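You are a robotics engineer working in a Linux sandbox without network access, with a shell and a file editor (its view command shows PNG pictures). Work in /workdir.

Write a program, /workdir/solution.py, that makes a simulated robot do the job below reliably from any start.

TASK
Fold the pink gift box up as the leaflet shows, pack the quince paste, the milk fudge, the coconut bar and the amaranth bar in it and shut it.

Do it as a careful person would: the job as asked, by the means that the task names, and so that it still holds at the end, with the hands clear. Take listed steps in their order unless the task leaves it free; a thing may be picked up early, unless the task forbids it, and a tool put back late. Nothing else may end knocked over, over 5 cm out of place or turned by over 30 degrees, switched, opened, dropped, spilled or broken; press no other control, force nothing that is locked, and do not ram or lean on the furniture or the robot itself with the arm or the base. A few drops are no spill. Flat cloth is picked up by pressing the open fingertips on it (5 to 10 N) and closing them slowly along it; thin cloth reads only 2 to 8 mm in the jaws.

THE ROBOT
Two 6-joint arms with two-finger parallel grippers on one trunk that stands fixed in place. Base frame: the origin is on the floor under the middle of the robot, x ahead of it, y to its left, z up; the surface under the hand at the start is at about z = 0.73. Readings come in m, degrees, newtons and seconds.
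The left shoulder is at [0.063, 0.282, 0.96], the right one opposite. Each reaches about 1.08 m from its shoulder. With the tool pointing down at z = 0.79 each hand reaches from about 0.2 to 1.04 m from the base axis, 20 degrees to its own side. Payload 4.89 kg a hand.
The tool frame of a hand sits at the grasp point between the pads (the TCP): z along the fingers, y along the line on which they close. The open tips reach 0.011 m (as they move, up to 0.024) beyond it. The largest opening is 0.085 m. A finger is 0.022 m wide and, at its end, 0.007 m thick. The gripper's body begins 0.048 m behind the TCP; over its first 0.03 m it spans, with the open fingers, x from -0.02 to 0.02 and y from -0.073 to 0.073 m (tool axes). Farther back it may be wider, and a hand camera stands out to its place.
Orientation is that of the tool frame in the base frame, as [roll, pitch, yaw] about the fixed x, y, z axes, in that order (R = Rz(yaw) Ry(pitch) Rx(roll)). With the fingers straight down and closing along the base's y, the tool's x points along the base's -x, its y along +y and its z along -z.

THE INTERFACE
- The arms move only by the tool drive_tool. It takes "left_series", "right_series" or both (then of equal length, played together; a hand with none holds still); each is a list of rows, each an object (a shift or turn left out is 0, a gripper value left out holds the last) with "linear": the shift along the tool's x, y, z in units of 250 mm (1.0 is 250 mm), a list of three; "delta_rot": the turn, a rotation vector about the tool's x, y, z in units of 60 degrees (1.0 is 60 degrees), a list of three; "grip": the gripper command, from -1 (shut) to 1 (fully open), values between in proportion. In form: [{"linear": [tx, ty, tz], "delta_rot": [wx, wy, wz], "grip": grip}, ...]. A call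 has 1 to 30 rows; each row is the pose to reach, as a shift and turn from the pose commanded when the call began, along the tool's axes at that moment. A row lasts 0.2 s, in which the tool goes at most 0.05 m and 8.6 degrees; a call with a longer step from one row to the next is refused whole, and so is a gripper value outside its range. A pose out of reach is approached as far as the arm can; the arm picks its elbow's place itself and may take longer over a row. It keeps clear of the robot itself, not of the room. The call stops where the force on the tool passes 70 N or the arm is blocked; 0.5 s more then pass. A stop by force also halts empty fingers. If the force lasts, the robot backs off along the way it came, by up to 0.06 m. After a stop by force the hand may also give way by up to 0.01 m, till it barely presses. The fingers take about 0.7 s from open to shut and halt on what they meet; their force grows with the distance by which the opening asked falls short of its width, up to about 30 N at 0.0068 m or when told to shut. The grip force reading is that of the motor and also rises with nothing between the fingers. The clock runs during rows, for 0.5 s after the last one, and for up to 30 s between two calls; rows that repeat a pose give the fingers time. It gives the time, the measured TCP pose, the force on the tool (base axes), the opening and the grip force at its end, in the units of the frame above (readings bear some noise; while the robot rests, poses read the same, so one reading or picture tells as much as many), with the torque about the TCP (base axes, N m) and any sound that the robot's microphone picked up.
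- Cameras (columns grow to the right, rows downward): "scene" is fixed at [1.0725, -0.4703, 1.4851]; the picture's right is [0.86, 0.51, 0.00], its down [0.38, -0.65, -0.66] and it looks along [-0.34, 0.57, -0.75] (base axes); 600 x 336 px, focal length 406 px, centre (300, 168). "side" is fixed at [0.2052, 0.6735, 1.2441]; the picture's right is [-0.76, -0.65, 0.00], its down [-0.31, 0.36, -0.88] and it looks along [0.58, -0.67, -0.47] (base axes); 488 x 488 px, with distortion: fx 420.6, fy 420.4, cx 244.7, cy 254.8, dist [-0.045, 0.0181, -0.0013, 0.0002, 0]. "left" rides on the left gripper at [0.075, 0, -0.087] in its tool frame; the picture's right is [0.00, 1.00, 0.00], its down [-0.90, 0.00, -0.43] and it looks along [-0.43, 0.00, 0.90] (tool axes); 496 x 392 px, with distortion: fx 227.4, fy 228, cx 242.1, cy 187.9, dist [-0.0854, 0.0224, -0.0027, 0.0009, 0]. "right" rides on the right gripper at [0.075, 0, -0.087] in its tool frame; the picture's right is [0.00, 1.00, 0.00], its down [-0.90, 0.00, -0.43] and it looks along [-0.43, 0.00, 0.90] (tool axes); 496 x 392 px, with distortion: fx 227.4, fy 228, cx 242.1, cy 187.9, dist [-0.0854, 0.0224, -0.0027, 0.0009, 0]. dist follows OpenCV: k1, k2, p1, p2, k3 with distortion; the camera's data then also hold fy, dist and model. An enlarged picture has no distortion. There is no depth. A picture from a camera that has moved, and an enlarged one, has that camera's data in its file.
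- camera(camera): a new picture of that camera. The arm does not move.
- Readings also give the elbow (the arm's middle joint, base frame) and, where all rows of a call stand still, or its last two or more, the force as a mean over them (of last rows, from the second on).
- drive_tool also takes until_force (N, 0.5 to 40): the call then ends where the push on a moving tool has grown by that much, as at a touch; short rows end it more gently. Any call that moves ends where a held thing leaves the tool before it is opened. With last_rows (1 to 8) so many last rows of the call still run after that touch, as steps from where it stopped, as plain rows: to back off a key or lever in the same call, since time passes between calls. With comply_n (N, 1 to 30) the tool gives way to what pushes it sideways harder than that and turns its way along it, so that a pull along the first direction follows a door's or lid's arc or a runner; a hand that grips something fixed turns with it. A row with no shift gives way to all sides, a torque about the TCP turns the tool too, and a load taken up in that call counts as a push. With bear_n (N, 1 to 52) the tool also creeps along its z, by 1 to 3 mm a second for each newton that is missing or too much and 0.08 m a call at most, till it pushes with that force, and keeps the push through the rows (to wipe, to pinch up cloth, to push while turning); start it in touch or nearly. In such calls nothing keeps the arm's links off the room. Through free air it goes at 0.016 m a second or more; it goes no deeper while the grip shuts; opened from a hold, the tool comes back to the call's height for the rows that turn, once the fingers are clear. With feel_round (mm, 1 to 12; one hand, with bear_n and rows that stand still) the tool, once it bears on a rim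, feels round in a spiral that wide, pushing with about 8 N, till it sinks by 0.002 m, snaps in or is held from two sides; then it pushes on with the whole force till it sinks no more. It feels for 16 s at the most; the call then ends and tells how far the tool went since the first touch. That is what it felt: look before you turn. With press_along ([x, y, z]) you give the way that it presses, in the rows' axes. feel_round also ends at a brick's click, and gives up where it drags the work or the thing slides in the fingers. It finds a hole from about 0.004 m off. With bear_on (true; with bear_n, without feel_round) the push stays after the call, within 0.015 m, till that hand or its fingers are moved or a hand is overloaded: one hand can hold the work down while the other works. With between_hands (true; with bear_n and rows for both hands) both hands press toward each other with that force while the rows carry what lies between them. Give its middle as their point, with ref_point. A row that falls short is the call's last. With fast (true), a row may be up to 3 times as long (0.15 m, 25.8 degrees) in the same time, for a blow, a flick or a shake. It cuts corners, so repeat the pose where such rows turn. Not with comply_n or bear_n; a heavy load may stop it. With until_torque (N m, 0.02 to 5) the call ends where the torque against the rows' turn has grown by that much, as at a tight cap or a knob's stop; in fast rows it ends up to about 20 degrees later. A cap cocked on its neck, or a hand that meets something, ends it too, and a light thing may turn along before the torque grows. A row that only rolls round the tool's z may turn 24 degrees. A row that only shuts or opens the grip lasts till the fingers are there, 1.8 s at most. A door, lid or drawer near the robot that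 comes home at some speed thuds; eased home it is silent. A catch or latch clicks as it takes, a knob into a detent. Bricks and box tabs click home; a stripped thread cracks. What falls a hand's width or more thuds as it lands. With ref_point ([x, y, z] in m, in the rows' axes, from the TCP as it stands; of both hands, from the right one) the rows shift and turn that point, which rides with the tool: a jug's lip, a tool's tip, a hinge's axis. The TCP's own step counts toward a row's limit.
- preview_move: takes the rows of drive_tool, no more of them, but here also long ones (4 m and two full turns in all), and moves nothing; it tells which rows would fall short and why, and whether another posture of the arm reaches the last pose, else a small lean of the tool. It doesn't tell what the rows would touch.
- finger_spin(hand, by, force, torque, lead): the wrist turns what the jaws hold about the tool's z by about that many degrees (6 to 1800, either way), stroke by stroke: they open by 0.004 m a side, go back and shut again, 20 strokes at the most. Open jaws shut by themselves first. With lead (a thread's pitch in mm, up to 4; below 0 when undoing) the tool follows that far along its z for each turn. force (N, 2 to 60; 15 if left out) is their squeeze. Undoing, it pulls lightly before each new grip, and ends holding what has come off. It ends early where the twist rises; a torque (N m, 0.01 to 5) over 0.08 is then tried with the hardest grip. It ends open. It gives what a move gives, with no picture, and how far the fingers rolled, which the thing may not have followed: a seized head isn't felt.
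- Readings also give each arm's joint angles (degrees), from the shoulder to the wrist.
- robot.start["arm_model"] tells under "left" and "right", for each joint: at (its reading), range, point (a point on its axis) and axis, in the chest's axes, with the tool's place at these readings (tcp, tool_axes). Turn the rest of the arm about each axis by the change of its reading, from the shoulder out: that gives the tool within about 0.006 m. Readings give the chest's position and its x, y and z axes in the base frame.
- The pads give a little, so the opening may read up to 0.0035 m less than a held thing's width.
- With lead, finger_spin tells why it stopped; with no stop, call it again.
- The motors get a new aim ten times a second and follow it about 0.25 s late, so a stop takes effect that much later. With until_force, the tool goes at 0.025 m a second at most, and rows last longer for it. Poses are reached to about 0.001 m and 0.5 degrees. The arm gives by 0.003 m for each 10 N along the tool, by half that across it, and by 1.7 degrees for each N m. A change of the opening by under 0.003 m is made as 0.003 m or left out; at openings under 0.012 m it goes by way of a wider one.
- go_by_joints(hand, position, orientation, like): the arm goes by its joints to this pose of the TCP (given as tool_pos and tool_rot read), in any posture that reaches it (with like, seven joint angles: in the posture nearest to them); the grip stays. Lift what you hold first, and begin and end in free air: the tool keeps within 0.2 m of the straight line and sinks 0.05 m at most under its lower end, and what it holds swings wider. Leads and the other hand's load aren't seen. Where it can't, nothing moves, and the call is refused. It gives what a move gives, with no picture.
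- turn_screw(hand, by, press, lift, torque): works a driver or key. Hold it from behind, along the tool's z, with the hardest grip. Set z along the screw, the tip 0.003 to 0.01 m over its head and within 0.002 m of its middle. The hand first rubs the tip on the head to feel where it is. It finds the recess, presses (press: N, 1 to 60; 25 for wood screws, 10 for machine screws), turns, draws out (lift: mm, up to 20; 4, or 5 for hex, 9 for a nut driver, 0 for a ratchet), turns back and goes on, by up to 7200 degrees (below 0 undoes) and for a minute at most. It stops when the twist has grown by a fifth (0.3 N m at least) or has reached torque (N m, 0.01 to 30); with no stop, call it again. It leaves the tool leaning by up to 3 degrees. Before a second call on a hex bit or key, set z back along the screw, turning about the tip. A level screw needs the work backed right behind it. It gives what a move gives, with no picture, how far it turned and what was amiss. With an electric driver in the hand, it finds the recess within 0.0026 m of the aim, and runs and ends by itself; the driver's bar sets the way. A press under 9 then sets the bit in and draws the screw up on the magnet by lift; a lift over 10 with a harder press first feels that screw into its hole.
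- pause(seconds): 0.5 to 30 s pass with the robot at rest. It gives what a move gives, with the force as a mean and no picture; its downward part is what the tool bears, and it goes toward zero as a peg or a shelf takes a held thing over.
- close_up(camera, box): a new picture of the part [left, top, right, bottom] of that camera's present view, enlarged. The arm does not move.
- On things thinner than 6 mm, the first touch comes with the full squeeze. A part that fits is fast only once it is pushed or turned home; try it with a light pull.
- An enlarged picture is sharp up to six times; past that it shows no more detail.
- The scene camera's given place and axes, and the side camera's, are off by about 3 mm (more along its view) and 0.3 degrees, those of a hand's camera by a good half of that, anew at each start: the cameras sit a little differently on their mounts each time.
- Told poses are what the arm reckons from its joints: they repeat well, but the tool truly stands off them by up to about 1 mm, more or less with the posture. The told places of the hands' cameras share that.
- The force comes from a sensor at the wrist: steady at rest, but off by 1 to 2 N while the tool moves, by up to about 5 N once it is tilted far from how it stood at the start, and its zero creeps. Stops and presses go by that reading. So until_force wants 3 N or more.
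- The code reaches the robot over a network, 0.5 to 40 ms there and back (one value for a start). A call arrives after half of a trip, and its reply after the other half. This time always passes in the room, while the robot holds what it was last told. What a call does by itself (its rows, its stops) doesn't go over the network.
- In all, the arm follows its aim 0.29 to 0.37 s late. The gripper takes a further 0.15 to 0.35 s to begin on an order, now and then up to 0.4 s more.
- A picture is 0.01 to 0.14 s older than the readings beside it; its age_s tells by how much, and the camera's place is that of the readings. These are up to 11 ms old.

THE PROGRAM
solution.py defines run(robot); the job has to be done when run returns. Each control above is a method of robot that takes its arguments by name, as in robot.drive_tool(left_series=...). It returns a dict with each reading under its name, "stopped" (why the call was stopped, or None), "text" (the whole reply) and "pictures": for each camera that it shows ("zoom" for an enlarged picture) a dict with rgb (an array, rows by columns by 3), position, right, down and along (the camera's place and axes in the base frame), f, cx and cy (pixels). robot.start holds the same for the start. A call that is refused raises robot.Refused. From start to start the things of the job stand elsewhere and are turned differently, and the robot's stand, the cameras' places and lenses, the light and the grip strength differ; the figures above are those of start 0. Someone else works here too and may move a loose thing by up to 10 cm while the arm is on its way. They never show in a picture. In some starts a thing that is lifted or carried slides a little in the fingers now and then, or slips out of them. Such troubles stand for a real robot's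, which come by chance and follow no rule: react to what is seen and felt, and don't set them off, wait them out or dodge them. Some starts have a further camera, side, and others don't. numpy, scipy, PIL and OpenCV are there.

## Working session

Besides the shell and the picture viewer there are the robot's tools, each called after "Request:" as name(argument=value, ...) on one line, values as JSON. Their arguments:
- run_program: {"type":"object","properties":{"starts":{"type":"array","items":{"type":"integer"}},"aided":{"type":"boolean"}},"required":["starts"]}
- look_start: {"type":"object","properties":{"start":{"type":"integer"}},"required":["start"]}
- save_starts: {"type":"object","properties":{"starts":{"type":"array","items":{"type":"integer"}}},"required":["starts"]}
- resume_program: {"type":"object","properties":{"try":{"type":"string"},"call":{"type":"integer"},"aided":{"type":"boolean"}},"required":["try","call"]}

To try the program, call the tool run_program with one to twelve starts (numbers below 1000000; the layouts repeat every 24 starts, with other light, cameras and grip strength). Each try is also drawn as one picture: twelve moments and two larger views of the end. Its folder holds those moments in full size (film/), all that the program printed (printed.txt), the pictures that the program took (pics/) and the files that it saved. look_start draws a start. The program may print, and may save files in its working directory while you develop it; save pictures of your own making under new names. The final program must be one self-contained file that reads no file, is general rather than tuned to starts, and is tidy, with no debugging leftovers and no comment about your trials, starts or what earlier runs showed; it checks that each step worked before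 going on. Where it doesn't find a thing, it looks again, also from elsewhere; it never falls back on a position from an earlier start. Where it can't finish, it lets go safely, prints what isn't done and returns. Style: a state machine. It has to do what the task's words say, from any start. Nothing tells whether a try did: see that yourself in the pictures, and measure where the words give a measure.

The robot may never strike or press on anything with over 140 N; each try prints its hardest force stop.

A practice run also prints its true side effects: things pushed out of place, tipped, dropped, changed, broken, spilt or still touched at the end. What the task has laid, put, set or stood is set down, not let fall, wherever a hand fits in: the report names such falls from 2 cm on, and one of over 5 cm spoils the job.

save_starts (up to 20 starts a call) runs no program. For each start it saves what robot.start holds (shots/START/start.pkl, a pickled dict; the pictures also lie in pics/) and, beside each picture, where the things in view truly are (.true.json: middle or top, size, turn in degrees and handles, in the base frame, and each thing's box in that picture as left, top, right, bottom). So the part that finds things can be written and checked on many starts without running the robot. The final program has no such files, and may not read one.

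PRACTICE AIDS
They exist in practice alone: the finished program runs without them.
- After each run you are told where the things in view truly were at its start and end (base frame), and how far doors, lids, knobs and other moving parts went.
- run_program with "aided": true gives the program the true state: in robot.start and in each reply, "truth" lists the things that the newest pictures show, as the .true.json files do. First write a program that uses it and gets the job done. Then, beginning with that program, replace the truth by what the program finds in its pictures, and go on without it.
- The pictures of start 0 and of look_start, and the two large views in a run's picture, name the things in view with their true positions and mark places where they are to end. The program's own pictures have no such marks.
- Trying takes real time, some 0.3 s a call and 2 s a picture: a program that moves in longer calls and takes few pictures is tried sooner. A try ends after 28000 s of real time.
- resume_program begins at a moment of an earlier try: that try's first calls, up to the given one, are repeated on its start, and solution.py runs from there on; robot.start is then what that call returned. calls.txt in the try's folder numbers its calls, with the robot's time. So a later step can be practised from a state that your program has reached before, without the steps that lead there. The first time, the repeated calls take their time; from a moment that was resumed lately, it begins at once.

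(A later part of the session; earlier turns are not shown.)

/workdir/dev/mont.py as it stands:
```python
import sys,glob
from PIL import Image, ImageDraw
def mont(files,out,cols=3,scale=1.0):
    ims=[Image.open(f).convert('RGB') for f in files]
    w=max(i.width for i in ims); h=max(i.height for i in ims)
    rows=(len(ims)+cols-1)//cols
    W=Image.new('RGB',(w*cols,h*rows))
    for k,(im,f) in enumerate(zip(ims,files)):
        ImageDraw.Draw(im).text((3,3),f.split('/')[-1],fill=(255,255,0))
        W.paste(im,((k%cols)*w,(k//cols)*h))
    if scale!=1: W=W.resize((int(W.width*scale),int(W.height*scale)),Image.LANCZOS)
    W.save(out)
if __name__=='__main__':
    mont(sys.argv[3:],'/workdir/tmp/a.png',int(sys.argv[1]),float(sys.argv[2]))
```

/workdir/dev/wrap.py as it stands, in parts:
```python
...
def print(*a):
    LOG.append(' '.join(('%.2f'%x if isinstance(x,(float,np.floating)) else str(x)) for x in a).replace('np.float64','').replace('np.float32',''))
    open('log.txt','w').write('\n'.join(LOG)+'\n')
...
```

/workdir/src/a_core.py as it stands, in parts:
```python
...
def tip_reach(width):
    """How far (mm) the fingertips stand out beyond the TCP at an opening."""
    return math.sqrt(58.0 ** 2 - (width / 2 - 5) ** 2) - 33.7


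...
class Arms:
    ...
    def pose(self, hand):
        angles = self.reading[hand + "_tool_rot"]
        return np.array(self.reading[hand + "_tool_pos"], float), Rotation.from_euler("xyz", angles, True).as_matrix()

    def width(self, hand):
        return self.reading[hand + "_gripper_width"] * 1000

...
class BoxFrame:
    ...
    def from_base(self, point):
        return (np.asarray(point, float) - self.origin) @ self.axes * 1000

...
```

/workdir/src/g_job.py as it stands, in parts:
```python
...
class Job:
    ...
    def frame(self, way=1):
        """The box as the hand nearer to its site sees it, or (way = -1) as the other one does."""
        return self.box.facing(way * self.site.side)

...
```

```bash
cd /workdir && cat src/b_card.py src/d_scene.py; cat dev/b.sh dev/wrap.py dev/lg.sh dev/ed.py dev/x83.py
```

```text
# -------- The card ----------------------------------------------------------------------------------------------------

CARD = 1.6
HALF_WIDTH, HALF_DEPTH, WALL, LID, FLAP = 83.4, 53.4, 52.4, 104.5, 46.4
RIM = CARD / 2 + WALL


def rectangle(x0, x1, y0, y1):
    return [(x0, y0), (x1, y0), (x1, y1), (x0, y1)]


def arc(x, y, radius, first, last):
    return [(x + radius * cos(angle), y + radius * sin(angle)) for angle in np.linspace(first, last, 7)]


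def mirrored(outline, x=1, y=1):
    return [(x * point[0], y * point[1]) for point in outline]


def blank_panels():
    """For each panel: the panel it hangs on, a point of its hinge, the way it points from there, and its outline.

    All hinges read 0 degrees when flat and 90 when shut."""
    panels = {
        "base": (None, (0, 0), (0, 1), rectangle(-85.85, 85.85, -53.4, 53.4)),
        "front wall": ("base", (0, -53.4), (0, -1),
                       [(-83.4, -53.4), (-83.4, -105.7), *arc(0, -105.7, 11, 180, 0), (83.4, -105.7), (83.4, -53.4)]),
        "back wall": ("base", (0, 53.4), (0, 1), rectangle(-83.4, 83.4, 53.4, 105.8)),
        "lid": ("back wall", (0, 105.8), (0, 1), rectangle(-77.8, 77.8, 105.8, 210.3)),
        "flap": ("lid", (0, 210.3), (0, 1),
                 [(73.6, 210.3), *arc(49.6, 232.7, 24, 0, 90), *arc(-49.6, 232.7, 24, 90, 180), (-73.6, 210.3)])}
    ear = [(83.4, 55.5), (129, 56), (132.7, 59.7), (132.7, 88), (108, 102), (83.4, 104)]
    inner = [(142.65, 51.3), (192.8, 48.2), (192.8, 37.5), (194.6, 37.5), (194.6, 18.5), (192.8, 18.5)]
    wing = [(77.8, 107.8), (85, 108.8), (92, 112.7), (99.5, 119), (107, 128.5), (114, 140), (121.5, 152),
            (121.5, 189.5), (77.8, 205.5)]
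    for side, hand in ((-1, "left"), (1, "right")):
        for name, parent, hinge, outline in (
                ("front ear", "front wall", 83.4, mirrored(ear, y=-1)), ("back ear", "back wall", 83.4, ear),
                ("outer wall", "base", 85.85, rectangle(85.85, 137.8, -54.3, 54.3)),
                ("wall top", hand + " outer wall", 137.8, rectangle(137.8, 142.65, -51.5, 51.5)),
                ("inner wall", hand + " wall top", 142.65, inner + mirrored(inner[::-1], y=-1)),
                ("wing", "lid", 77.8, wing)):
            panels[f"{hand} {name}"] = (parent, (side * hinge, 0), (side, 0), mirrored(outline, x=side))
    return panels


def edge_points(outline, spacing=5.0):
    """Points along an outline, and the way out of it at each."""
    corners = np.array([(x, y, 0.0) for x, y in outline])
    following = np.roll(corners, -1, 0)
    sense = np.sign(np.cross(corners, following)[:, 2].sum())
    points, outward = [], []
    for first, last in zip(corners, following):
        count = round(np.linalg.norm(last - first) / spacing)
        points += [first + (last - first) * (step + 0.5) / count for step in range(count)]
        outward += [sense * unit(np.cross(last - first, UP))] * count
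    return np.array(points), np.array(outward)


PANELS = blank_panels()
OUTLINES = {name: np.array([(x, y, 0.0) for x, y in panel[3]]) for name, panel in PANELS.items()}
EDGES = {name: edge_points(panel[3]) for name, panel in PANELS.items()}


def folded(box, angles, parts):
    """Where points given on the flat panels are in the base frame, with the hinges at these angles."""
    places = {None: (np.eye(3), UP * CARD / 2)}
    for name, (parent, hinge, outward, _) in PANELS.items():
        rotation, shift = places[parent]
        fold, pivot = turn((outward[1], -outward[0], 0), angles.get(name, 0.0)), np.array([*hinge, 0.0])
        places[name] = rotation @ fold, shift + rotation @ (pivot - fold @ pivot)
    return {name: box.facing(1).to_base(points @ places[name][0].T + places[name][1]) for name, points in parts.items()}


# -------- Seeing the table and the sweets -----------------------------------------------------------------------------

class Table:
    """The table round the blank: its near edge and where its top is bare."""

    def __init__(self, views, grid, box):
        self.grid = grid
        card = grown(grid.paint(folded(box, {}, OUTLINES).values()), 4)
        strangeness = np.min([self._strangeness([view for view in views if view.hand == hand], box, card)
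                              for hand in HANDS], 0)
        self.edge = self._near_edge(np.where(card, np.nan, strangeness))
        self.behind_edge = self.inland(grid.points(TABLE_HEIGHT)) > 0
        bare = strangeness < 0.09
        parts = cv2.connectedComponents(np.uint8(~grown(~grown(bare | card, 3), 3) & self.behind_edge))[1]
        self.bare = parts == np.bincount(parts[card & self.behind_edge]).argmax()

    def _strangeness(self, views, box, card):
        """How far each cell's tint is from that of the table next to the blank. Warm or cool light counts for less."""
        photo = blend([self.grid.photo(view, box.origin[2]) for view in views])
        photo = cv2.medianBlur(np.nan_to_num(photo, nan=9.0), 5)
        ring = grown(card, 20) & ~card & (photo[..., 2] < 9)
        if ring.sum() < 500:
            return np.full(card.shape, 9.0)
        redder, yellower, _ = cv2.split(photo - np.median(photo[ring], 0))
        return np.hypot(np.maximum(redder, -0.45 * redder), yellower - 0.7 * redder)

    def _near_edge(self, strangeness):
        """The line x = slope * y + offset along which the table's colour begins."""
        window = np.lib.stride_tricks.sliding_window_view(np.minimum(strangeness, 0.15), 8, 0)
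        step = np.nan_to_num(window[..., :4].mean(-1) - window[..., 4:].mean(-1)) * (strangeness[:-7] < 3)
        rows = np.indices(step.shape)[0]
        best = (-math.inf,)
        for slope in np.arange(-0.2, 0.2, 0.002):
            lines = np.int32(rows - slope * self.grid.y[:-7] / self.grid.step + 200.5)
            votes = np.bincount(lines.ravel(), step.ravel())
            best = max(best, (votes.max(), slope, self.grid.low[0] + (votes.argmax() - 196.5) * self.grid.step))
        return best[1:]

    def inland(self, points):
        """How far (mm) base-frame points lie behind the near edge."""
        return (points[..., 0] - np.polyval(self.edge, points[..., 1])) * 1000

    def open_ground(self):
        """Where something of a sweet's size has mostly bare table round it."""
        ring = abs(np.hypot(*(np.indices((49, 49)) - 24)) * self.grid.step - 0.041) < 0.006
        return self.behind_edge & (filtered(np.float32(self.bare | ~self.behind_edge), ring) > 0.55)


SWEET_LENGTH, SWEET_WIDTH, SWEET_HEIGHT = 58.0, 34.0, 17.0
# How much redder and yellower each sweet's ends are than its paper band, in the order of packing.
TINTS = {"quince paste": (0.68, 0.36), "milk fudge": (0.30, 0.42),
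         "coconut bar": (0.21, 0.99), "amaranth bar": (0.12, 0.32)}
SWEET_EDGE = edge_points(rectangle(-29, 29, -17, 17))[0]


class Sweet(BoxFrame):
    """A sweet lying flat: X runs along it."""

    def __init__(self, origin, yaw, score=0.0, tint=None):
        super().__init__(origin, yaw)
        self.score, self.tint = score, tint

    def outline(self):
        return self.to_base(SWEET_EDGE)


def search_sweets(views, grid, yaws, count, allowed=True, near=None):
    """The best matches for a pale band between two warm-coloured ends.

    From close to a place `near`, the sides show as well and make a sweet look broader."""
    photo = np.full((*grid.x.shape, 3), np.nan, np.float32)
    nearest = np.full(grid.x.shape, np.inf)
    for view in views:
        part = grid.photo(view, TABLE_HEIGHT + SWEET_HEIGHT / 2000)
        distance = np.hypot(grid.x - view.position[0], grid.y - view.position[1]) + ~(part[..., 2] > DARK)
        better = np.isfinite(part[..., 0]) & (distance < nearest)
        photo[better], nearest[better] = part[better], distance[better]
    seen = np.isfinite(nearest) & allowed
    redness, yellowness, brightness = cv2.split(np.nan_to_num(photo))
    warmth = yellowness + 0.15 * redness
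    sight = UP if near is None else views[0].position - near
    reach = round(0.052 / grid.step)
    cells = np.dstack(np.indices((2 * reach + 1,) * 2) - reach) * grid.step * 1000
    scores = []
    for yaw in yaws:
        along, across = (cells @ heading(yaw + quarter)[:2] for quarter in (0, 90))
        skew, side_skew = (sight @ heading(yaw + quarter) / sight[2] * SWEET_HEIGHT / 2 for quarter in (0, 90))
        long, wide = SWEET_LENGTH / 2 + abs(skew), SWEET_WIDTH / 2 + abs(side_skew)

        def share(value, low, high):
            return np.clip(np.minimum(value - low, high - value) / (grid.step * 1000) + 0.5, 0, 1)

        band = share(along + skew, -12, 12) * share(across, -wide, wide)
        pale, dull = filtered(brightness - warmth, band), filtered(warmth, band)
        cues = []
        for way in (1, -1):
            end = share(way * along, 12 - way * skew, long) * share(across, -wide, wide)
            beyond = share(way * along, 12 - way * skew, long + 7) * share(across, -wide - 7, wide + 7) - end
            flank = share(along + skew, -12, 12) * share(way * across, wide, wide + 7)
            warm = filtered(warmth, end)
            cues += [warm - dull, warm - filtered(warmth, beyond), pale - filtered(brightness - warmth, end),
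                     filtered(brightness, band) - filtered(brightness, flank) + 0.1]
        scores.append(np.prod(np.maximum(cues, 0), 0) ** (1 / len(cues)))
    score, angle = np.max(scores, 0) * seen, np.argmax(scores, 0)
    sweets = []
    for _ in range(count):
        cell = np.unravel_index(score.argmax(), score.shape)
        sweet = Sweet((*grid.place(cell), TABLE_HEIGHT), yaws[angle[cell]], score[cell])
        if sweet.score < 0.25:
            break
        ends, band = (grid.paint(sweet.to_base([(x, y, 0) for x, y in rectangle(*span, -12, 12)]) for span in spans)
                      for spans in (((16, 25), (-25, -16)), ((-9, 9),)))
        sweet.tint = (np.nanmedian(photo[ends], 0) - np.nanmedian(photo[band], 0))[:2]
        score[grown(grid.paint([sweet.outline()]), 0.015 / grid.step)] = 0
        sweets.append(sweet)
    return sweets


def confirm_sweet(view, sweet):
    """The exact pose of a sweet that lies about where it is thought to; None if it does not."""
    grid = Grid(sweet.origin - 0.07, sweet.origin + 0.07, 0.001)
    close = np.hypot(grid.x - sweet.origin[0], grid.y - sweet.origin[1]) < 0.016
    found = search_sweets([view], grid, sweet.yaw + np.arange(-15, 16, 3), 1, close, sweet.origin)
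    return found[0] if found else None


def named(sweets, names):
    """Gives each sweet the name that suits its tint."""
    order = min(permutations(names, len(sweets)),
                key=lambda order: sum(np.sum((sweet.tint - TINTS[name]) ** 2) for name, sweet in zip(order, sweets)))
    return dict(zip(order, sweets))
#!/bin/bash
# b.sh [STOP_AT] [state file] [experiment]
cd /workdir; cat src/[a-g]_*.py dev/wrap.py $3 > solution.py
[ -n "$1" ] && [ "$1" != - ] && echo "STOP_AT='$1'" >> solution.py
[ -n "$2" ] && [ "$2" != - ] && echo "RESUME='$(cat $2)'" >> solution.py
python3 -m py_compile solution.py && echo built; date


# ---------------------------------------------------------------- development only
import json, pickle, base64, zlib, traceback, time as _time
np.set_printoptions(suppress=True,linewidth=250,precision=2)
LOG=[]; REC=[]
def print(*a):
    LOG.append(' '.join(('%.2f'%x if isinstance(x,(float,np.floating)) else str(x)) for x in a).replace('np.float64','').replace('np.float32',''))
    open('log.txt','w').write('\n'.join(LOG)+'\n')
def tangles(tr):
    o=[]
    for t in tr:
        if t['name']=='pink gift box': o.insert(0,f"box {t['centre'][0]*1000:.0f},{t['centre'][1]*1000:.0f},{t['yaw']:.0f}"+(f" t{t['tilt']}" if t['tilt'] else ''))
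        elif 'now' in t and t['name'].startswith('pink') and abs(t['now'])>0.9: o.append(''.join(w[0] for w in t['name'][14:].split())+'=%.0f'%t['now'])
    return ' '.join(sorted(o))
class Spy:
    def __init__(s,r,start): s.Refused=r.Refused; s.r=r; s.start=start; s.n=0; s.T={}; s.t=0; s.truth=[]; s.pic=0
    def __getattr__(s,name):
        def call(**k):
            s.n+=1; r=getattr(s.r,name)(**k); s.t=r.get('time',s.t)
            if r.get('pictures'):
                s.truth=r.get('truth',[]); s.pic=s.n
                for t in s.truth: s.T[t['name']]=t
            extra=[l for l in r['text'].split('\n') if l.strip() and not l.startswith(('left_','right_','chest','time','stopped','stops so')) and 'joints allow' not in l] if name=='drive_tool' else []
            if r.get('stopped') or extra:
                fr=[f.name for f in traceback.extract_stack() if f.name not in('move','fly','grip','call','run','work','<module>','wrapper') and f.filename==traceback.extract_stack()[-1].filename]
                print(f'   ! {s.n}','/'.join(fr[-2:]),(r.get('stopped') or '').replace('; the commanded pose is now the measured one','').replace('stopped in ',''),*extra,*([f"{h[0]}:z{r[h+'_tool_pos'][2]:.3f} w{r[h+'_gripper_width']*1000:.1f} F{r[h+'_grip_force']}" for h in HANDS if h+'_series' in k] if r.get('stopped') else []))
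            return r
        return call
def pose_of(b): return None if b is None else ([float(v) for v in b.origin],float(b.yaw),int(b.side))
def dump(job):
    d={}
    for k,v in job.__dict__.items():
        if k in('arms','eyes','grid') or callable(v): continue
        if k=='load': v=None
        if isinstance(v,BoxFrame): v=('BF',pose_of(v))
        elif isinstance(v,Table): v=('TB',{a:b for a,b in v.__dict__.items() if a!='grid'})
        elif k=='sweets': v=('SW',{n:(w.origin,w.yaw,w.score,w.tint) for n,w in v.items()})
        elif isinstance(v,State): v=('ST',v.name)
        elif k=='packed': v=('SW',{n:(w.origin,w.yaw,w.score,w.tint) for n,w in v.items()})
        elif k=='holds': v=('HO',{h:(f.__name__,pose_of(b)) for h,(f,b) in v.items()})
        elif k=='visits': v=('VI',{a.name:b for a,b in v.items()})
        d[k]=v
    d['_mounts']=job.eyes.mounts; d['_aim']=job.arms.aim; d['_gains']=job.eyes.gains
    return d
def restore(job,d):
    for h in HANDS: job.eyes.mounts[h][:]=d['_mounts'][h]
    job.arms.aim=d['_aim']; job.eyes.gains.update(d.get('_gains',{}))
    for k,v in d.items():
        if k[0]=='_': continue
        if isinstance(v,tuple) and v and isinstance(v[0],str):
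            if v[0]=='BF': v=BoxFrame(*v[1])
            elif v[0]=='TB': t=Table.__new__(Table); t.__dict__.update(v[1]); t.grid=job.grid; v=t
            elif v[0]=='SW': v={n:Sweet(*w) for n,w in v[1].items()}
            elif v[0]=='HO': v={h:(globals()[f],BoxFrame(*b)) for h,(f,b) in v[1].items()}
            elif v[0]=='VI': v=Counter({State[a]:b for a,b in v[1].items()})
        setattr(job,k,v)
def run(robot):
    start=dict(robot.start); R=globals().get('RESUME'); state=State.SURVEY
    if R: R=pickle.loads(zlib.decompress(base64.b64decode(R))); start['arm_model']=R['_model']
    spy=Spy(robot,start); spy.n=R['_n'] if R else 0
    job=Job(spy)
    if R: restore(job,R); state=State[R['_state']]
    glance=job.eyes.glance
    def logged_look(points,*hands):
        views=[]
        for h in hands:
            views+=glance(points,h)
            REC.append(dict(n=spy.n,hand=h,by=['/'.join(f.name for f in traceback.extract_stack()[-6:-1]),''],truth=spy.truth,box=pose_of(job.box),angles=dict(job.angles),mount=job.eyes.mounts[h].tolist(),
              sweets={n:pose_of(w) for n,w in job.sweets.items()},packed={n:pose_of(w) for n,w in job.packed.items()},arms={g:[np.array(v).tolist() for v in job.arms.pose(g)]+[job.arms.width(g)] for g in HANDS},position=views[-1].position.tolist()))
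        json.dump(REC,open('looks.json','w'),default=float)
        return views
    job.eyes.glance=logged_look
    pick=job.pick_up
    def logged_pick(name,grip):
        g=None
        try: g=pick(name,grip); return g
        finally:
            t=spy.T.get(name); print(f'   pick {spy.n}',name[:3],grip.hand[0],int(grip.span),grip.tilt,f'w={job.arms.width(grip.hand):.1f} F={job.arms.squeeze(grip.hand)}',t and (t['centre'],t['yaw']),g and t and g.from_base(t['centre'])[:2].round())
    job.pick_up=logged_pick
    hold=job.hold
    def logged_hold(box,take,release):
        new=box.holder not in job.holds
        hold(box,take,release)
        if new and 'pinch' in take.__name__: print(f'   {take.__name__} w={job.arms.width(box.holder):.1f} F={job.arms.squeeze(box.holder)}')
    job.hold=logged_hold
    STOP=globals().get('STOP_AT')
    for st in State:
        if st.name.lower() not in vars(Job): continue
        def wrapper(st=st,f=getattr(job,st.name.lower())):
            if st.name==STOP: raise KeyboardInterrupt
            d=dump(job); d.update(_n=spy.n,_state=st.name,_model=start['arm_model']); open(f'state_{spy.n}.b64','wb').write(base64.b64encode(zlib.compress(pickle.dumps(d))))
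            n0,A0,P0=spy.n,dict(job.angles),set(job.packed); r=None
            try: r=f(); return r
            finally:
                t=spy.T.get('pink gift box'); e=t and job.box.from_base(t['centre'])
                ch={k:v for k,v in job.angles.items() if A0.get(k)!=v}
                def ta(k):
                    t=[t for t in spy.truth if t['name'][14:].replace('lid wing','wing').replace('tuck flap','flap')==k]; return '%.0f'%t[0]['now'] if t else '?'
                o=[f'#{n0} {st.name} {spy.t:.0f}s {job.box.origin[0]*1000:.0f},{job.box.origin[1]*1000:.0f},{job.box.yaw:.1f}',(f"e({e[0]:.0f},{e[1]:.0f},{wrapped(t['yaw']-job.box.yaw):.0f})" if t else '')]
                o+=[''.join(w[0] for w in k.split())+f'={v:.0f}/{ta(k)}' for k,v in ch.items()]
                if st is State.SURVEY and job.site and n0<3: o+=['site',(job.site.origin[:2]*1000).round(),job.site.side,' '.join(f"{n[:3]}{w.score:.2f}"+(f"e{np.linalg.norm(w.origin[:2]-spy.T[n]['centre'][:2])*1000:.0f}" if n in spy.T else '') for n,w in job.sweets.items())]
                for n in set(job.packed)-P0: w=job.packed[n]; o+=[n[:3],job.box.from_base(w.origin)[:2].round(),round(wrapped(w.yaw-job.box.yaw,180)),n in spy.T and (job.box.from_base(spy.T[n]['centre']).round(),spy.T[n]['tilt'])]
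                print(*o)
        setattr(job,st.name.lower(),wrapper)
    try: experiment(job,spy) if 'experiment' in globals() else job.work(state)
    except KeyboardInterrupt: print('stopped on purpose')
    except Exception: print(traceback.format_exc()[-600:])
    print(f'[{spy.t:.0f}s #{spy.n}] end')
#!/bin/bash
# lg.sh RUN : only the unusual lines of each log
for d in /workdir/runs/$1_start*; do echo "== ${d##*_}: $(grep -c PARK $d/log.txt) parks, $(grep -c '^#.* DRAG' $d/log.txt) drags, $(tail -1 $d/log.txt)"; 
python3 - $d/log.txt <<'P'
import sys,re
for l in open(sys.argv[1]):
    l=l.rstrip()
    if l.startswith('[') or re.search(r'heard: click, click$',l) or ('wrap_side_wall' in l and 'left the tool' in l): continue
    if l.startswith('   pinch'):
        if not 1.5<float(re.search(r'w=([-\d.]+)',l)[1])<2.5: print(l)
        continue
    if l.startswith('   pick'):
        m=re.search(r'F=([-\d.]+)',l); e=re.findall(r'\[ ?([-\d.]+) +([-\d.]+)\]$',l)
        if 'None' in l or not e or max(abs(float(x)) for x in e[0])>4 or not (1.2 if ' qui ' in l else 5.5)<float(m[1])<(5 if ' qui ' in l else 14): print(l[:150])
        continue
    if l.startswith('#'):
        m=re.search(r'e\((-?\d+),(-?\d+),(-?\d+)\)',l); odd=m and max(abs(int(x)) for x in m.groups())>3
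        for a,b in re.findall(r'=(-?\d+)/(-?\d+)',l): odd=odd or abs(int(a)-int(b))>13
        m=re.search(r' (qui|mil|coc|ama) \[ ?([-\d.]+) +([-\d.]+)\] (-?\d+)',l)
        if m: odd=odd or abs(abs(float(m[2]))-35)>4 or min(abs(float(m[3])-24.5),abs(float(m[3])+16.5))>4 or abs(int(m[4]))>6
        if odd or 'RECOVER' in l or 'GIVE' in l: print(l[:170])
        continue
    print(l[:190])
P
done
def sub(f,a,b):
    f='/workdir/src/'+f; s=open(f).read(); assert s.count(a)==1,(f,s.count(a),a); open(f,'w').write(s.replace(a,b))
def experiment(job,spy):
    a=job.arms; box=job.frame(); move=a.move
    def show(tag):
        o=[tag]
        for h in (box.holder,box.worker):
            p,R=a.pose(h); o+=[h[0],box.from_base(p+R[:,2]*tip_reach(a.width(h))/1000).round(1),(box.axes.T@np.array(a.reading[h+'_ft_force'])).round(0)]
        print(*o)
    job.hold(box,press_base,release_base); show('held')
    try: set_front_wall(a,box)
    except Setback as e:
        print(a.reading['text']); spy.r.camera(camera='side'); spy.r.camera(camera='scene'); spy.r.camera(camera='left'); spy.r.camera(camera='right')
    show('end')
```

```bash
cd /workdir && cat runs/091_start84/log.txt | cut -c1-220 | sed -n 1,60p; sed -n 130,140p runs/091_start84/calls.txt | cut -c1-300; ls runs/091_start84 | head -50; cat runs/091_start84/printed.txt | head
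```

```text
#2 SURVEY 14s 722,51,-53.2 e(0,-1,0) site [592.   0.] 1 coc0.95e1 mil0.53e4 qui0.52e4 ama0.49e2
   pick 28 coc r 58 6 w=58.4 F=11.8 ([0.641, -0.238, 0.739], -169.0) [ 1. -1.]
#15 PARK 44s 722,51,-53.2 e(0,-1,0)
#33 SURVEY 49s 721,51,-53.2 e(0,-1,0)
   ! 50 pick_up/close_on_sweet row 6 (left hand): the held thing left the tool l:z0.760 w31.2 F0.7
   pick 52 qui l 34 6 w=31.2 F=1.2 ([0.822, 0.201, 0.741], 76.0) [-1. -2.]
#38 PARK 79s 721,51,-53.2 e(0,-1,0)
#57 SURVEY 84s 722,50,-53.2 e(-0,-1,0)
#62 DRAG 103s 722,50,-53.2 e(-0,-1,0)
#72 SURVEY 108s 618,-0,-82.5 e(-0,-1,-0)
#77 DRAG 126s 618,-0,-82.5 e(-0,-1,-0)
#87 SURVEY 130s 599,0,-88.1 e(0,-2,0)
#92 DRAG 148s 599,0,-88.1 e(0,-2,0)
#102 SURVEY 163s 594,0,-89.5 e(0,-2,-0)
#115 BACK_WALL 199s 594,0,-89.5 e(0,-3,-0) bw=84/82 l=-16/-16
   ! 137 front_wall/set_front_wall row 15 (left hand): the force on the tool passed its limit at 70 N (the readings are from after the stop) r:z0.779 w0.0 F20.6
#133 FRONT_WALL 210s 594,0,-89.5 e(0,-3,-0)
FRONT_WALL: stopped in row 15 (left hand): the force on the tool passed its limit at 70 N (the readings are from after the stop); the commanded pose is now the measured one
#137 RECOVER 216s 594,0,-89.5 e(0,-3,-0)
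#141 SURVEY 228s 596,0,-88.4 e(0,-2,-1)
#151 FRONT_WALL 250s 596,0,-88.4 e(0,-1,0) fw=90/87
   pinch_front_wall w=2.0 F=19.4
#160 EARS 290s 596,0,-88.4 e(1,0,-1) bw=76/76 lfe=102/92 lbe=87/86
   pinch_front_wall w=2.0 F=19.0
#176 EARS 331s 596,0,-88.4 e(1,0,0) rfe=96/94 rbe=87/88
#192 SIDE_WALLS 346s 596,0,-88.4 e(1,0,0) bw=87/86 l=0/2
   ! 202 side_walls/wrap_side_wall row 5 (right hand): the force on the tool passed its limit at 152 N (the readings are from after the stop) r:z0.750 w0.0 F19.9
#200 SIDE_WALLS 349s 596,0,-88.4 e(1,0,0)
SIDE_WALLS: stopped in row 5 (right hand): the force on the tool passed its limit at 152 N (the readings are from after the stop); the commanded pose is now the measured one
#202 RECOVER 356s 596,0,-88.4 e(1,0,0)
#206 SURVEY 370s 598,-1,-88.2 e(0,-2,0)
   pinch_front_wall w=2.0 F=19.6
   ! 220 side_walls/wrap_side_wall row 5 (right hand): the force on the tool passed its limit at 126 N (the readings are from after the stop) r:z0.750 w0.0 F0.1
#216 SIDE_WALLS 377s 598,-1,-88.2 e(0,-2,0)
SIDE_WALLS: stopped in row 5 (right hand): the force on the tool passed its limit at 126 N (the readings are from after the stop); the commanded pose is now the measured one
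#220 RECOVER 385s 598,-1,-88.2 e(0,-2,0)
#224 SURVEY 399s 601,-0,-87.9 e(1,-3,-0)
   pinch_front_wall w=2.0 F=19.4
#234 SLIDE 412s 594,1,-89.5 e(-0,-3,-1)
   pinch_front_wall w=2.0 F=19.1
   ! 257 press_side_wall/bear  heard: click, click
#243 SIDE_WALLS 445s 594,1,-89.5 e(-0,-1,0) row=90/? rwt=90/? riw=90/90
   pinch_front_wall w=2.0 F=18.7
   ! 277 press_side_wall/bear  heard: click, click
#261 SIDE_WALLS 481s 594,1,-89.5 e(1,-1,-1) low=90/? lwt=90/? liw=90/?
#281 SLIDE 489s 634,-1,-90.2 e(1,-0,0)
   pick 302 qui l 58 20 w=82.4 F=0.1 ([0.792, 0.296, 0.739], 86.0) None
#288 PACK 501s 634,-1,-90.2 e(1,-0,0)
PACK: the quince paste is not where it was
#302 RECOVER 505s 634,-1,-90.2 e(1,-0,0)
#304 SURVEY 517s 635,-1,-89.4 e(1,-1,-1)
   pick 327 qui l 58 20 w=53.6 F=1.6 ([0.792, 0.296, 0.739], 86.0) [ 0. -4.]
#314 PACK 546s 635,-1,-89.4 e(1,-1,-1) qui [-34.  24.] 0 (array([-34.,  21.,  11.]), 0)
   pick 350 mil r 58 20 w=54.5 F=10.5 ([0.802, -0.273, 0.739], -148.0) [ 1. -3.]
#337 PACK 575s 635,-1,-89.4 e(1,-1,-1) mil [35. 24.] 0 (array([36., 21., 11.]), 0)
   pick 373 coc r 58 6 w=58.0 F=9.4 ([0.631, -0.281, 0.739], -175.0) [-0. -1.]
#360 PACK 606s 635,-1,-89.4 e(1,-1,-1) coc [ 34. -15.] 0 (array([ 36., -19.,  11.]), 0)
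   pick 396 ama l 58 6 w=55.2 F=11.9 ([0.659, 0.338, 0.739], -87.0) [ 1. -2.]
#383 PACK 637s 637,-1,-91.1 e(1,-3,1) ama [-35. -18.] 2 (array([-36., -21.,  11.]), 0)
   pinch_flap w=2.0 F=18.5
130 196.2 s drive_tool
131 197.3 s pause
132 197.3 s close_up
133 198.6 s drive_tool
134 201.0 s drive_tool
135 203.2 s drive_tool
136 206.0 s drive_tool
137 209.6 s drive_tool
138 212.2 s drive_tool
139 213.4 s drive_tool
140 214.6 s drive_tool
calls.txt
film
film.png
log.txt
looks.json
pics
printed.txt
solution.py
state_102.b64
state_115.b64
state_133.b64
state_137.b64
state_141.b64
state_15.b64
state_151.b64
state_160.b64
state_176.b64
state_192.b64
state_2.b64
state_200.b64
state_202.b64
state_206.b64
state_216.b64
state_220.b64
state_224.b64
state_234.b64
state_243.b64
state_261.b64
state_281.b64
state_288.b64
state_302.b64
state_304.b64
state_314.b64
state_33.b64
state_337.b64
state_360.b64
state_38.b64
state_383.b64
state_410.b64
state_419.b64
state_430.b64
state_440.b64
state_57.b64
state_62.b64
state_72.b64
state_77.b64
state_87.b64
state_92.b64
```

```bash
cd /workdir && cat src/c_vision.py
```

```text
# -------- Seeing the box ----------------------------------------------------------------------------------------------

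PINK, DARK = (157, 111, 106), 3.5
AREA = ((0.44, -0.6), (1.12, 0.6))


class View:
    """An enlarged picture from a hand's camera. Its channels: redness, yellowness and brightness, all logarithmic."""

    def __init__(self, hand, picture, mount=np.zeros(6), gains=1):
        self.hand, self.mount = hand, mount
        self.position = np.array(picture["position"], float)
        self.axes = np.column_stack([picture["right"], picture["down"], picture["along"]]).astype(float)
        self.focal, self.centre = picture["f"], np.array([picture["cx"], picture["cy"]]) - 0.5
        self.rgb = cv2.GaussianBlur(np.float32(picture["rgb"]), (0, 0), 0.7)
        self.develop(gains)

    def develop(self, gains):
        red, green, blue = cv2.split(np.log(self.rgb * np.float32(gains) + 10))
        self.colour = cv2.merge([red - green, (red + green) / 2 - blue, (red + green + blue) / 3])

    def project(self, points, mount=None):
        """Pixels of base-frame points. `mount` corrects the camera's place (mm) and aim (degrees)."""
        mount = self.mount if mount is None else mount
        seen = (points - self.position) @ self.axes - mount[:3] / 1000
        seen = seen + np.cross(seen, np.radians(mount[3:]))
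        return self.centre + self.focal * seen[..., :2] / np.maximum(seen[..., 2:], 1e-3)

    def read(self, pixels):
        """The colours at an array (rows, columns, 2) of pixels; NaN outside the picture."""
        return cv2.remap(self.colour, np.float32(np.clip(pixels, -9, 9999)), None, cv2.INTER_LINEAR,
                         borderValue=(math.nan,) * 3)


class Eyes:
    """Takes pictures with the hands' cameras, enlarged round what matters."""

    def __init__(self, arms):
        self.arms = arms
        self.mounts = {hand: np.zeros(6) for hand in HANDS}
        self.gains = dict.fromkeys(HANDS, 1)
        self.whole = {hand: (View(hand, arms.robot.camera(camera=hand)["pictures"][hand]), *arms.pose(hand))
                      for hand in HANDS}

    def look(self, points, *hands):
        """Views from hands that have only just stopped."""
        self.arms.wait(0.5)
        return self.glance(points, *hands)

    def glance(self, points, *hands):
        views = []
        for hand in hands:
            whole, first, first_axes = self.whole[hand]
            position, axes = self.arms.pose(hand)
            pixels = whole.project(first + (points - position) @ axes @ first_axes.T)
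            frame = np.clip([pixels.min(0) - 12, pixels.max(0) + 12], 0, whole.colour.shape[1::-1])
            if np.any(frame[1] - frame[0] < 24):
                raise Setback(f"the {hand} camera does not show what it should")
            reply = self.arms.robot.close_up(camera=hand, box=np.int32(frame).ravel().tolist())
            views.append(View(hand, reply["pictures"]["zoom"], self.mounts[hand], self.gains[hand]))
        return views

    def balance(self, views, blank):
        """Takes each camera's colour cast and exposure from the flat blank, and evens them out from here on."""
        for view in views:
            card = view.rgb[coverage(view, blank, {}) > 0]
            if len(card) > 1000:
                self.gains[view.hand] = PINK / np.maximum(np.median(card, 0), 1)
                view.develop(self.gains[view.hand])


class Grid:
    """A level raster in the base frame: rows along x, columns along y."""

    def __init__(self, low, high, step):
        self.low, self.step = np.array(low[:2], float), step
        self.x, self.y = np.meshgrid(np.arange(low[0], high[0], step), np.arange(low[1], high[1], step), indexing="ij")

    def points(self, height):
        return np.dstack([self.x, self.y, np.full_like(self.x, height)])

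    def photo(self, view, height):
        return view.read(view.project(self.points(height)))

    def place(self, cell):
        return self.low + np.asarray(cell) * self.step

    def paint(self, outlines):
        """The cells inside any of these base-frame polygons."""
        mask = np.zeros(self.x.shape, np.uint8)
        for outline in outlines:
            cells = (np.asarray(outline)[:, :2] - self.low) / self.step
            cv2.fillPoly(mask, [np.int32(np.round(cells[:, ::-1] * 16))], 1, shift=4)
        return mask > 0

    def gauge(self, mask):
        """A function that tells how near (mm) a set of base-frame points comes to these cells."""
        distance = np.minimum(cv2.distanceTransform(np.uint8(~mask), cv2.DIST_L2, 5), 999) * self.step * 1000

        def nearest(points):
            cells = np.clip(np.int32(np.round((points[..., :2] - self.low) / self.step)), 0, np.array(mask.shape) - 1)
            return distance[cells[..., 0], cells[..., 1]].min(-1)

        return nearest


def blend(photos):
    """The mean of the photos that show each cell; NaN where none does."""
    photos = np.array(photos)
    count = np.isfinite(photos).sum(0)
    return np.where(count > 0, np.nansum(photos, 0) / np.maximum(count, 1), np.nan).astype(np.float32)


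def grown(mask, cells):
    return cv2.distanceTransform(np.uint8(~mask), cv2.DIST_L2, 5) <= cells


def filtered(image, kernel):
    """The mean of an image over a mask centred on each cell."""
    return cv2.filter2D(image, -1, np.float32(kernel / kernel.sum()))


def silhouette(view, box, angles):
    """The panels' outlines as the camera sees them against the table."""
    return [view.position + (outline - view.position) * ((view.position[2] - box.origin[2])
                                                         / np.maximum(view.position[2] - outline[:, 2:], 0.02))
            for outline in folded(box, angles, OUTLINES).values()]


def search_box(views, guess, angles, yaws):
    """The box's rough pose: where its shape is redder than its surroundings by most.

    The whole area is searched; `guess` only gives the perspective under which standing panels are seen."""
    grid = Grid(*AREA, 0.004)
    photos = np.array([grid.photo(view, TABLE_HEIGHT) for view in views])
    photos -= np.nanmedian(photos, (1, 2), keepdims=True)
    redness = np.clip(photos[..., 0] - np.maximum(photos[..., 1] - 0.2, 0) - 0.15, -0.1, 0.25)
    redness = np.float32(np.nan_to_num(redness) / np.maximum(np.isfinite(redness).sum(0), 1))
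    stamp = Grid(guess.origin - 70 * grid.step, guess.origin + 70.5 * grid.step, grid.step)
    best = (-math.inf, None)
    for yaw in yaws:
        shapes = [stamp.paint(silhouette(view, BoxFrame(guess.origin, yaw), angles)) for view in views]
        contrast = sum(filtered(red, shape) - filtered(red, grown(shape, 6) & ~shape)
                       for red, shape in zip(redness, shapes))
        cell = np.unravel_index(contrast.argmax(), contrast.shape)
        if contrast[cell] > best[0]:
            best = contrast[cell], BoxFrame((*grid.place(cell), TABLE_HEIGHT), yaw)
    return best[1]


def edge_places(box, angles, out=0, along=0):
    """The base-frame places of all panels' edge points, moved this far (mm) out of each panel and along its edge."""
    parts = {name: points + out * outward + along * np.cross(outward, UP) for name, (points, outward) in EDGES.items()}
    return np.vstack(list(folded(box, angles, parts).values()))


def coverage(view, box, angles):
    """The pixels in which the camera would see card."""
    covered = np.zeros(view.colour.shape[:2], np.uint8)
    for outline in folded(box, angles, OUTLINES).values():
        cv2.fillPoly(covered, [np.int32(np.clip(view.project(outline), -4000, 4000) * 16)], 1, shift=4)
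    return covered


def card_votes(view, box, angles):
    """For each pixel: 1 if it has the card's tint, -1 if it has another, 0 if it is too dark to tell."""
    redness, yellowness, brightness = cv2.split(view.colour)
    sample = (coverage(view, box, angles) > 0) & (brightness > DARK) & (redness > 0.1)
    pink = np.median(view.colour[sample], 0) if sample.any() else (1.0, 0.0)
    return np.where((redness > 0.6 * pink[0]) & (yellowness < pink[1] + 0.17), 1, -1) * (brightness > DARK)


def likeliest(views, box, angles, settings):
    """The setting of some hinges under which the box's shape covers the pink in the views best."""
    votes = [card_votes(view, box, angles) for view in views]
    return max(settings, key=lambda setting: sum(np.sum(vote * coverage(view, box, {**angles, **setting}))
                                                 for view, vote in zip(views, votes)))


def in_place(views, box, angles):
    """Whether the box's shape covers the pink better where the box is thought to be than a little beside that."""
    votes = [card_votes(view, box, angles) for view in views]
    margins = []
    for shift in ((16, 0, 0), (-16, 0, 0), (0, 16, 0), (0, -16, 0)):
        beside = BoxFrame(box.to_base(shift), box.yaw)
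        changes = [np.int8(coverage(view, box, angles)) - np.int8(coverage(view, beside, angles)) for view in views]
        margins.append(sum(np.sum(vote * change) for vote, change in zip(votes, changes))
                       / max(1, sum(map(np.count_nonzero, changes))))
    return np.mean(margins) > 0.25 and min(margins) > -0.25


def edge_angle(view, box, angles, name):
    """A turned ear or wing stands against other card, so its angle is found from the contrast across its upper edge.

    Where no such edge stands out, it has not been turned."""
    points, outward = EDGES[name]
    upper = points[(outward[:, 1] * np.sign(points[:, 1]) > 0.6) & (abs(points[:, 0] - PANELS[name][1][0]) > 8)]

    def contrast(angle):
        pixels = view.project(folded(box, {**angles, name: angle}, {name: upper})[name])
        normal = unit(pixels[-1] - pixels[0])[::-1] * (1, -1)
        profile = view.read(pixels[:, None] + np.arange(-4, 5)[:, None] * normal) * (2, 2, 1)
        return np.median(np.nan_to_num(np.linalg.norm(np.ptp(profile, axis=1), axis=1)))

    contrasts = {angle: contrast(angle) for angle in range(60, 125, 3)}
    best = max(contrasts, key=contrasts.get)
    return best if contrasts[best] > 0.15 + 2 * np.median(list(contrasts.values())) else 0


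def outline_marks(view, box, angles, reach):
    """Looks up to `reach` mm across the model's silhouette for the step from pink card to something else.

    Returns which edge points are on the silhouette, which of them were found, their pixels and normals."""
    points = edge_places(box, angles)
    pixels = view.project(points)
    tangents = view.project(edge_places(box, angles, along=1)) - pixels
    tangents /= np.linalg.norm(tangents, axis=1, keepdims=True) + 1e-9
    normals = tangents[:, ::-1] * (1, -1)
    normals *= np.sign(np.sum(normals * (view.project(edge_places(box, angles, out=1)) - pixels), 1, keepdims=True))
    scale = view.focal / np.linalg.norm(points - view.position, axis=1)[:, None, None] / 1000

    def across(offsets, shift=0.0):
        return np.float32(pixels[:, None] + scale * (offsets[:, None] * normals[:, None] + shift * tangents[:, None]))

    probes = across(np.array([-4.0, 2.5, 5.0]))
    cover = cv2.remap(coverage(view, box, angles), probes, None, cv2.INTER_NEAREST, borderValue=2)
    on_outline = (cover == (1, 0, 0)).all(1)
    offsets = np.arange(-reach - 3, reach + 3.1, 0.5)
    profile = np.mean([view.read(across(offsets, shift)) for shift in (-1.5, 0, 1.5)], 0)
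    smooth = cv2.blur(profile, (5, 1))
    drop = np.nan_to_num(smooth[:, :-6, 0] - smooth[:, 6:, 0])
    drop[~(smooth[:, 6:, 2] > DARK) | ~(smooth[:, :-6, 0] > 0.1) | ~(smooth[:, :-6, 1] < 0.45)] = 0
    near_peak = abs(np.arange(drop.shape[1]) - drop.argmax(1)[:, None]) < 7
    weights = np.maximum(drop - drop.max(1, keepdims=True) * 0.6, 0) * near_peak
    found = on_outline & (drop.max(1) > 0.1)
    distance = weights @ offsets[3:-3] / (weights.sum(1) + 1e-9)
    return on_outline, found, pixels + scale[:, 0] * distance[:, None] * normals, normals / scale[:, 0]


def fit_box(views, box, angles, mounts=None):
    """Fits the box's pose and, if given, the cameras' mounts to the silhouette in the views.

    Returns the pose and the share of the silhouette that agrees with it."""
    hands = list(mounts or ())
    spread = np.r_[30, 30, 10, [1.5, 1.5, 2, 0.2, 0.2, 0.2] * len(hands)]

    def model(values):
        pose = BoxFrame(box.origin + (values[0] / 1000, values[1] / 1000, 0), box.yaw + values[2])
        return pose, dict(zip(hands, values[3:].reshape(-1, 6)))

    def misses(values, marks):
        pose, moved = model(values)
        points = edge_places(pose, angles)
        return np.concatenate([np.sum((view.project(points, moved.get(view.hand)) - pixels) * normals, 1)[found]
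                               for view, (_, found, pixels, normals) in zip(views, marks)])

    values = np.zeros(len(spread))
    for reach in (14, 7, 4, 3):
        marks = [outline_marks(view, model(values)[0], angles, reach) for view in views]
        for _ in range(4):
            miss = misses(values, marks)
            slopes = np.array([misses(values + step, marks) - miss for step in np.eye(len(values)) * 0.01]) * 100
            weighted = slopes * 0.3 / (1 + (miss * 4 / reach) ** 2)
            values -= np.linalg.solve(weighted @ slopes.T + np.diag(spread ** -2.0),
                                      weighted @ miss + values / spread ** 2)
    pose, moved = model(values)
    for hand in hands:
        mounts[hand][:] = moved[hand]
    return pose, np.sum(abs(misses(values, marks)) < 1.8) / max(40, sum(mark[0].sum() for mark in marks))


def box_points(box, *settings):
    """The corners of all panels under each of these settings of the hinges."""
    return np.vstack([outline for angles in settings for outline in folded(box, angles, OUTLINES).values()])
```

```bash
cd /workdir && cat > dev/x84.py <<'E'
def experiment(job,spy):
    a=job.arms; box=job.frame()
    def show(tag):
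        o=[tag]
        for h in (box.holder,box.worker):
            p,R=a.pose(h); o+=[h[0],box.from_base(p+R[:,2]*tip_reach(a.width(h))/1000).round(1),(box.axes.T@np.array(a.reading[h+'_ft_force'])).round(0),a.reading[h+'_ft_torque'],a.reading[h+'_joint angles']]
        print(*o)
    print(a.reading['text']); show('start')
    for c in ('side','scene','left','right'):
        try: spy.r.camera(camera=c)
        except Exception as e: print(e)
E
dev/b.sh - runs/091_start84/state_137.b64 dev/x84.py
```

```text
built
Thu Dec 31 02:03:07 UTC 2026
```

Request:
resume_program(try="091_start84", call=137, aided=true)

```text
start 84: the program ran to its end; ended at 210 s after 6 calls; force stops 1, the hardest at 70 N; side effects: sweets box is still touched; sweets box front is still touched; picture: runs/092_start84/film.png
truly, at the start (base frame, m): pink gift box middle [0.721, 0.05, 0.731], turned -53.0 degrees; quince paste middle [0.822, 0.201, 0.741], turned 76.0 degrees; pink gift box inside top [0.724, 0.053, 0.732], turned -53.0 degrees; milk fudge middle [0.802, -0.273, 0.739], turned -148.0 degrees; coconut bar middle [0.641, -0.238, 0.739], turned -169.0 degrees; amaranth bar middle [0.659, 0.338, 0.739], turned -87.0 degrees; brass wing nut middle [0.79, 0.397, 0.83], turned -90.0 degrees; mill bridge middle [0.79, 0.461, 0.819], turned -90.0 degrees; brass wing nut middle [0.79, 0.525, 0.83], turned -90.0 degrees; pink gift box left lid wing middle [0.791, 0.223, 0.731], turned to 0.0 degrees (shut 90.0, open 0.0); new grinding disc middle [0.87, 0.321, 0.742], turned -90.0 degrees; pink gift box left back ear middle [0.719, 0.182, 0.731], turned to 0.0 degrees (shut 90.0, open 0.0); pink gift box left inner wall middle [0.62, 0.185,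 0.731], turned to -0.0 degrees (shut 90.0, open 0.0); pink gift box left wall top middle [0.637, 0.163, 0.731], turned to -0.0 degrees (shut 90.0, open 0.0); pink gift box left outer wall middle [0.654, 0.14, 0.731], turned to 0.0 degrees (shut 90.0, open 0.0); pink gift box lid middle [0.847, 0.145, 0.731], turned to -0.0 degrees (shut 90.0, open 0.0)
truly, at the end (base frame, m): pink gift box middle [0.593, 0.0, 0.731], turned -89.0 degrees; quince paste middle [0.733, 0.286, 0.739], turned 85.0 degrees; pink gift box inside top [0.597, 0.0, 0.732], turned -89.0 degrees; milk fudge middle [0.802, -0.273, 0.739], turned -148.0 degrees; coconut bar middle [0.631, -0.281, 0.739], turned -175.0 degrees; amaranth bar middle [0.659, 0.338, 0.739], turned -87.0 degrees; pink gift box front wall middle [0.559, -0.001, 0.748], turned to 138.8 degrees (shut 90.0, open 0.0); pink gift box back wall middle [0.65, 0.001, 0.757], turned to 81.5 degrees (shut 90.0, open 0.0); pink gift box left outer wall middle [0.591, 0.112, 0.731], turned to 0.0 degrees (shut 90.0, open 0.0); pink gift box left front ear middle [0.555, 0.106, 0.748], turned to -3.4 degrees (shut 90.0, open 0.0); pink gift box right front ear middle [0.559, -0.107, 0.748], turned to -3.4 degrees (shut 90.0, open 0.0); pink gift box left back ear middle [0.653, 0.107, 0.754], turned to -11.7 degrees (shut 90.0, open 0.0); pink gift box right outer wall middle [0.595, -0.112, 0.731], turned to 0.1 degrees (shut 90.0, open 0.0); pink gift box left wall top middle [0.59, 0.14, 0.731], turned to -0.1 degrees (shut 90.0, open 0.0); pink gift box lid middle [0.675, 0.002, 0.83], turned to -15.7 degrees (shut 90.0, open 0.0); pink gift box left lid wing middle [0.674, 0.098, 0.832], turned to 0.0 degrees (shut 90.0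, open 0.0)
truly, parts that move: pink gift box left lid wing turns from 90 (shut) to 0 (open) degrees: 0 at the start, 0 to 0 on the way, 0 at the end; pink gift box left back ear turns from 90 (shut) to 0 (open) degrees: 0 at the start, -27.7 to 0 on the way, -11.7 at the end; pink gift box left inner wall turns from 90 (shut) to 0 (open) degrees: -0 at the start, -0 to 0.1 on the way, 0.1 at the end; pink gift box left wall top turns from 90 (shut) to 0 (open) degrees: -0 at the start, -0.1 to -0 on the way, -0.1 at the end; pink gift box left outer wall turns from 90 (shut) to 0 (open) degrees: 0 at the start, 0 to 0 on the way, 0 at the end; pink gift box lid turns from 90 (shut) to 0 (open) degrees: -0 at the start, -35.5 to 5.4 on the way, -15.7 at the end; pink gift box right outer wall turns from 90 (shut) to 0 (open) degrees: -0 at the start, -0 to 0.1 on the way, 0.1 at the end; pink gift box right wall top turns from 90 (shut) to 0 (open) degrees: -0 at the start, -0.1 to -0 on the way, -0 at the end
```

```bash
cd /workdir && cat runs/092_start84/log.txt; ls runs/092_start84/pics | tail; python3 dev/mont.py 2 1.3 $(ls runs/092_start84/pics/*.png | tail -4)
```

```text
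time: 209.6
left_tool_pos: [0.6026, 0.0447, 0.7553]
left_tool_rot: [-154.0, 0.1, -179.6]
left_ft_force: [-2.7, -0.9, 4.1]
left_ft_torque: [-0.01, 0.0, 0.07]
left_gripper_width: 0.0
left_grip_force: 18.0
left_joint angles: [13.6, 39.8, 0.0, 106.3, 153.0, 64.9, 15.6]
left_elbow: [0.323, 0.3491, 1.286]
right_tool_pos: [0.5541, -0.0353, 0.779]
right_tool_rot: [-179.8, 15.7, -159.7]
right_ft_force: [-0.1, -0.1, 2.6]
right_ft_torque: [-0.05, 0.08, 0.0]
right_gripper_width: 0.0
right_grip_force: 20.4
right_joint angles: [26.3, 33.9, 0.0, 112.9, 162.3, 91.8, 5.8]
right_elbow: [0.2689, -0.3089, 1.3129]
right joints allow a turn about the tool's z of: [170.0, -180.0]
chest position: [0.0002, 0.0001, 0.9599]
chest axes: [[1.0, 0.0001, 0.0], [-0.0001, 1.0, -0.0001], [0.0, 0.0001, 1.0]]
stops so far: 1, the hardest at 70 N
stopped in row 15 (left hand): the force on the tool passed its limit at 70 N (the readings are from after the stop); the commanded pose is now the measured one
start l [-33.9   9.3   3.7] [ 1. -3.  4.] [-0.01, 0.0, 0.07] [13.6, 39.8, 0.0, 106.3, 153.0, 64.9, 15.6] r [ 33.  -33.7  25.8] [ 0. -0.  3.] [-0.05, 0.08, 0.0] [26.3, 33.9, 0.0, 112.9, 162.3, 91.8, 5.8]
[0s #139] end
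166_right.json
166_right.png
167_side.json
167_side.png
168_scene.json
168_scene.png
169_left.json
169_left.png
170_right.json
170_right.png
```

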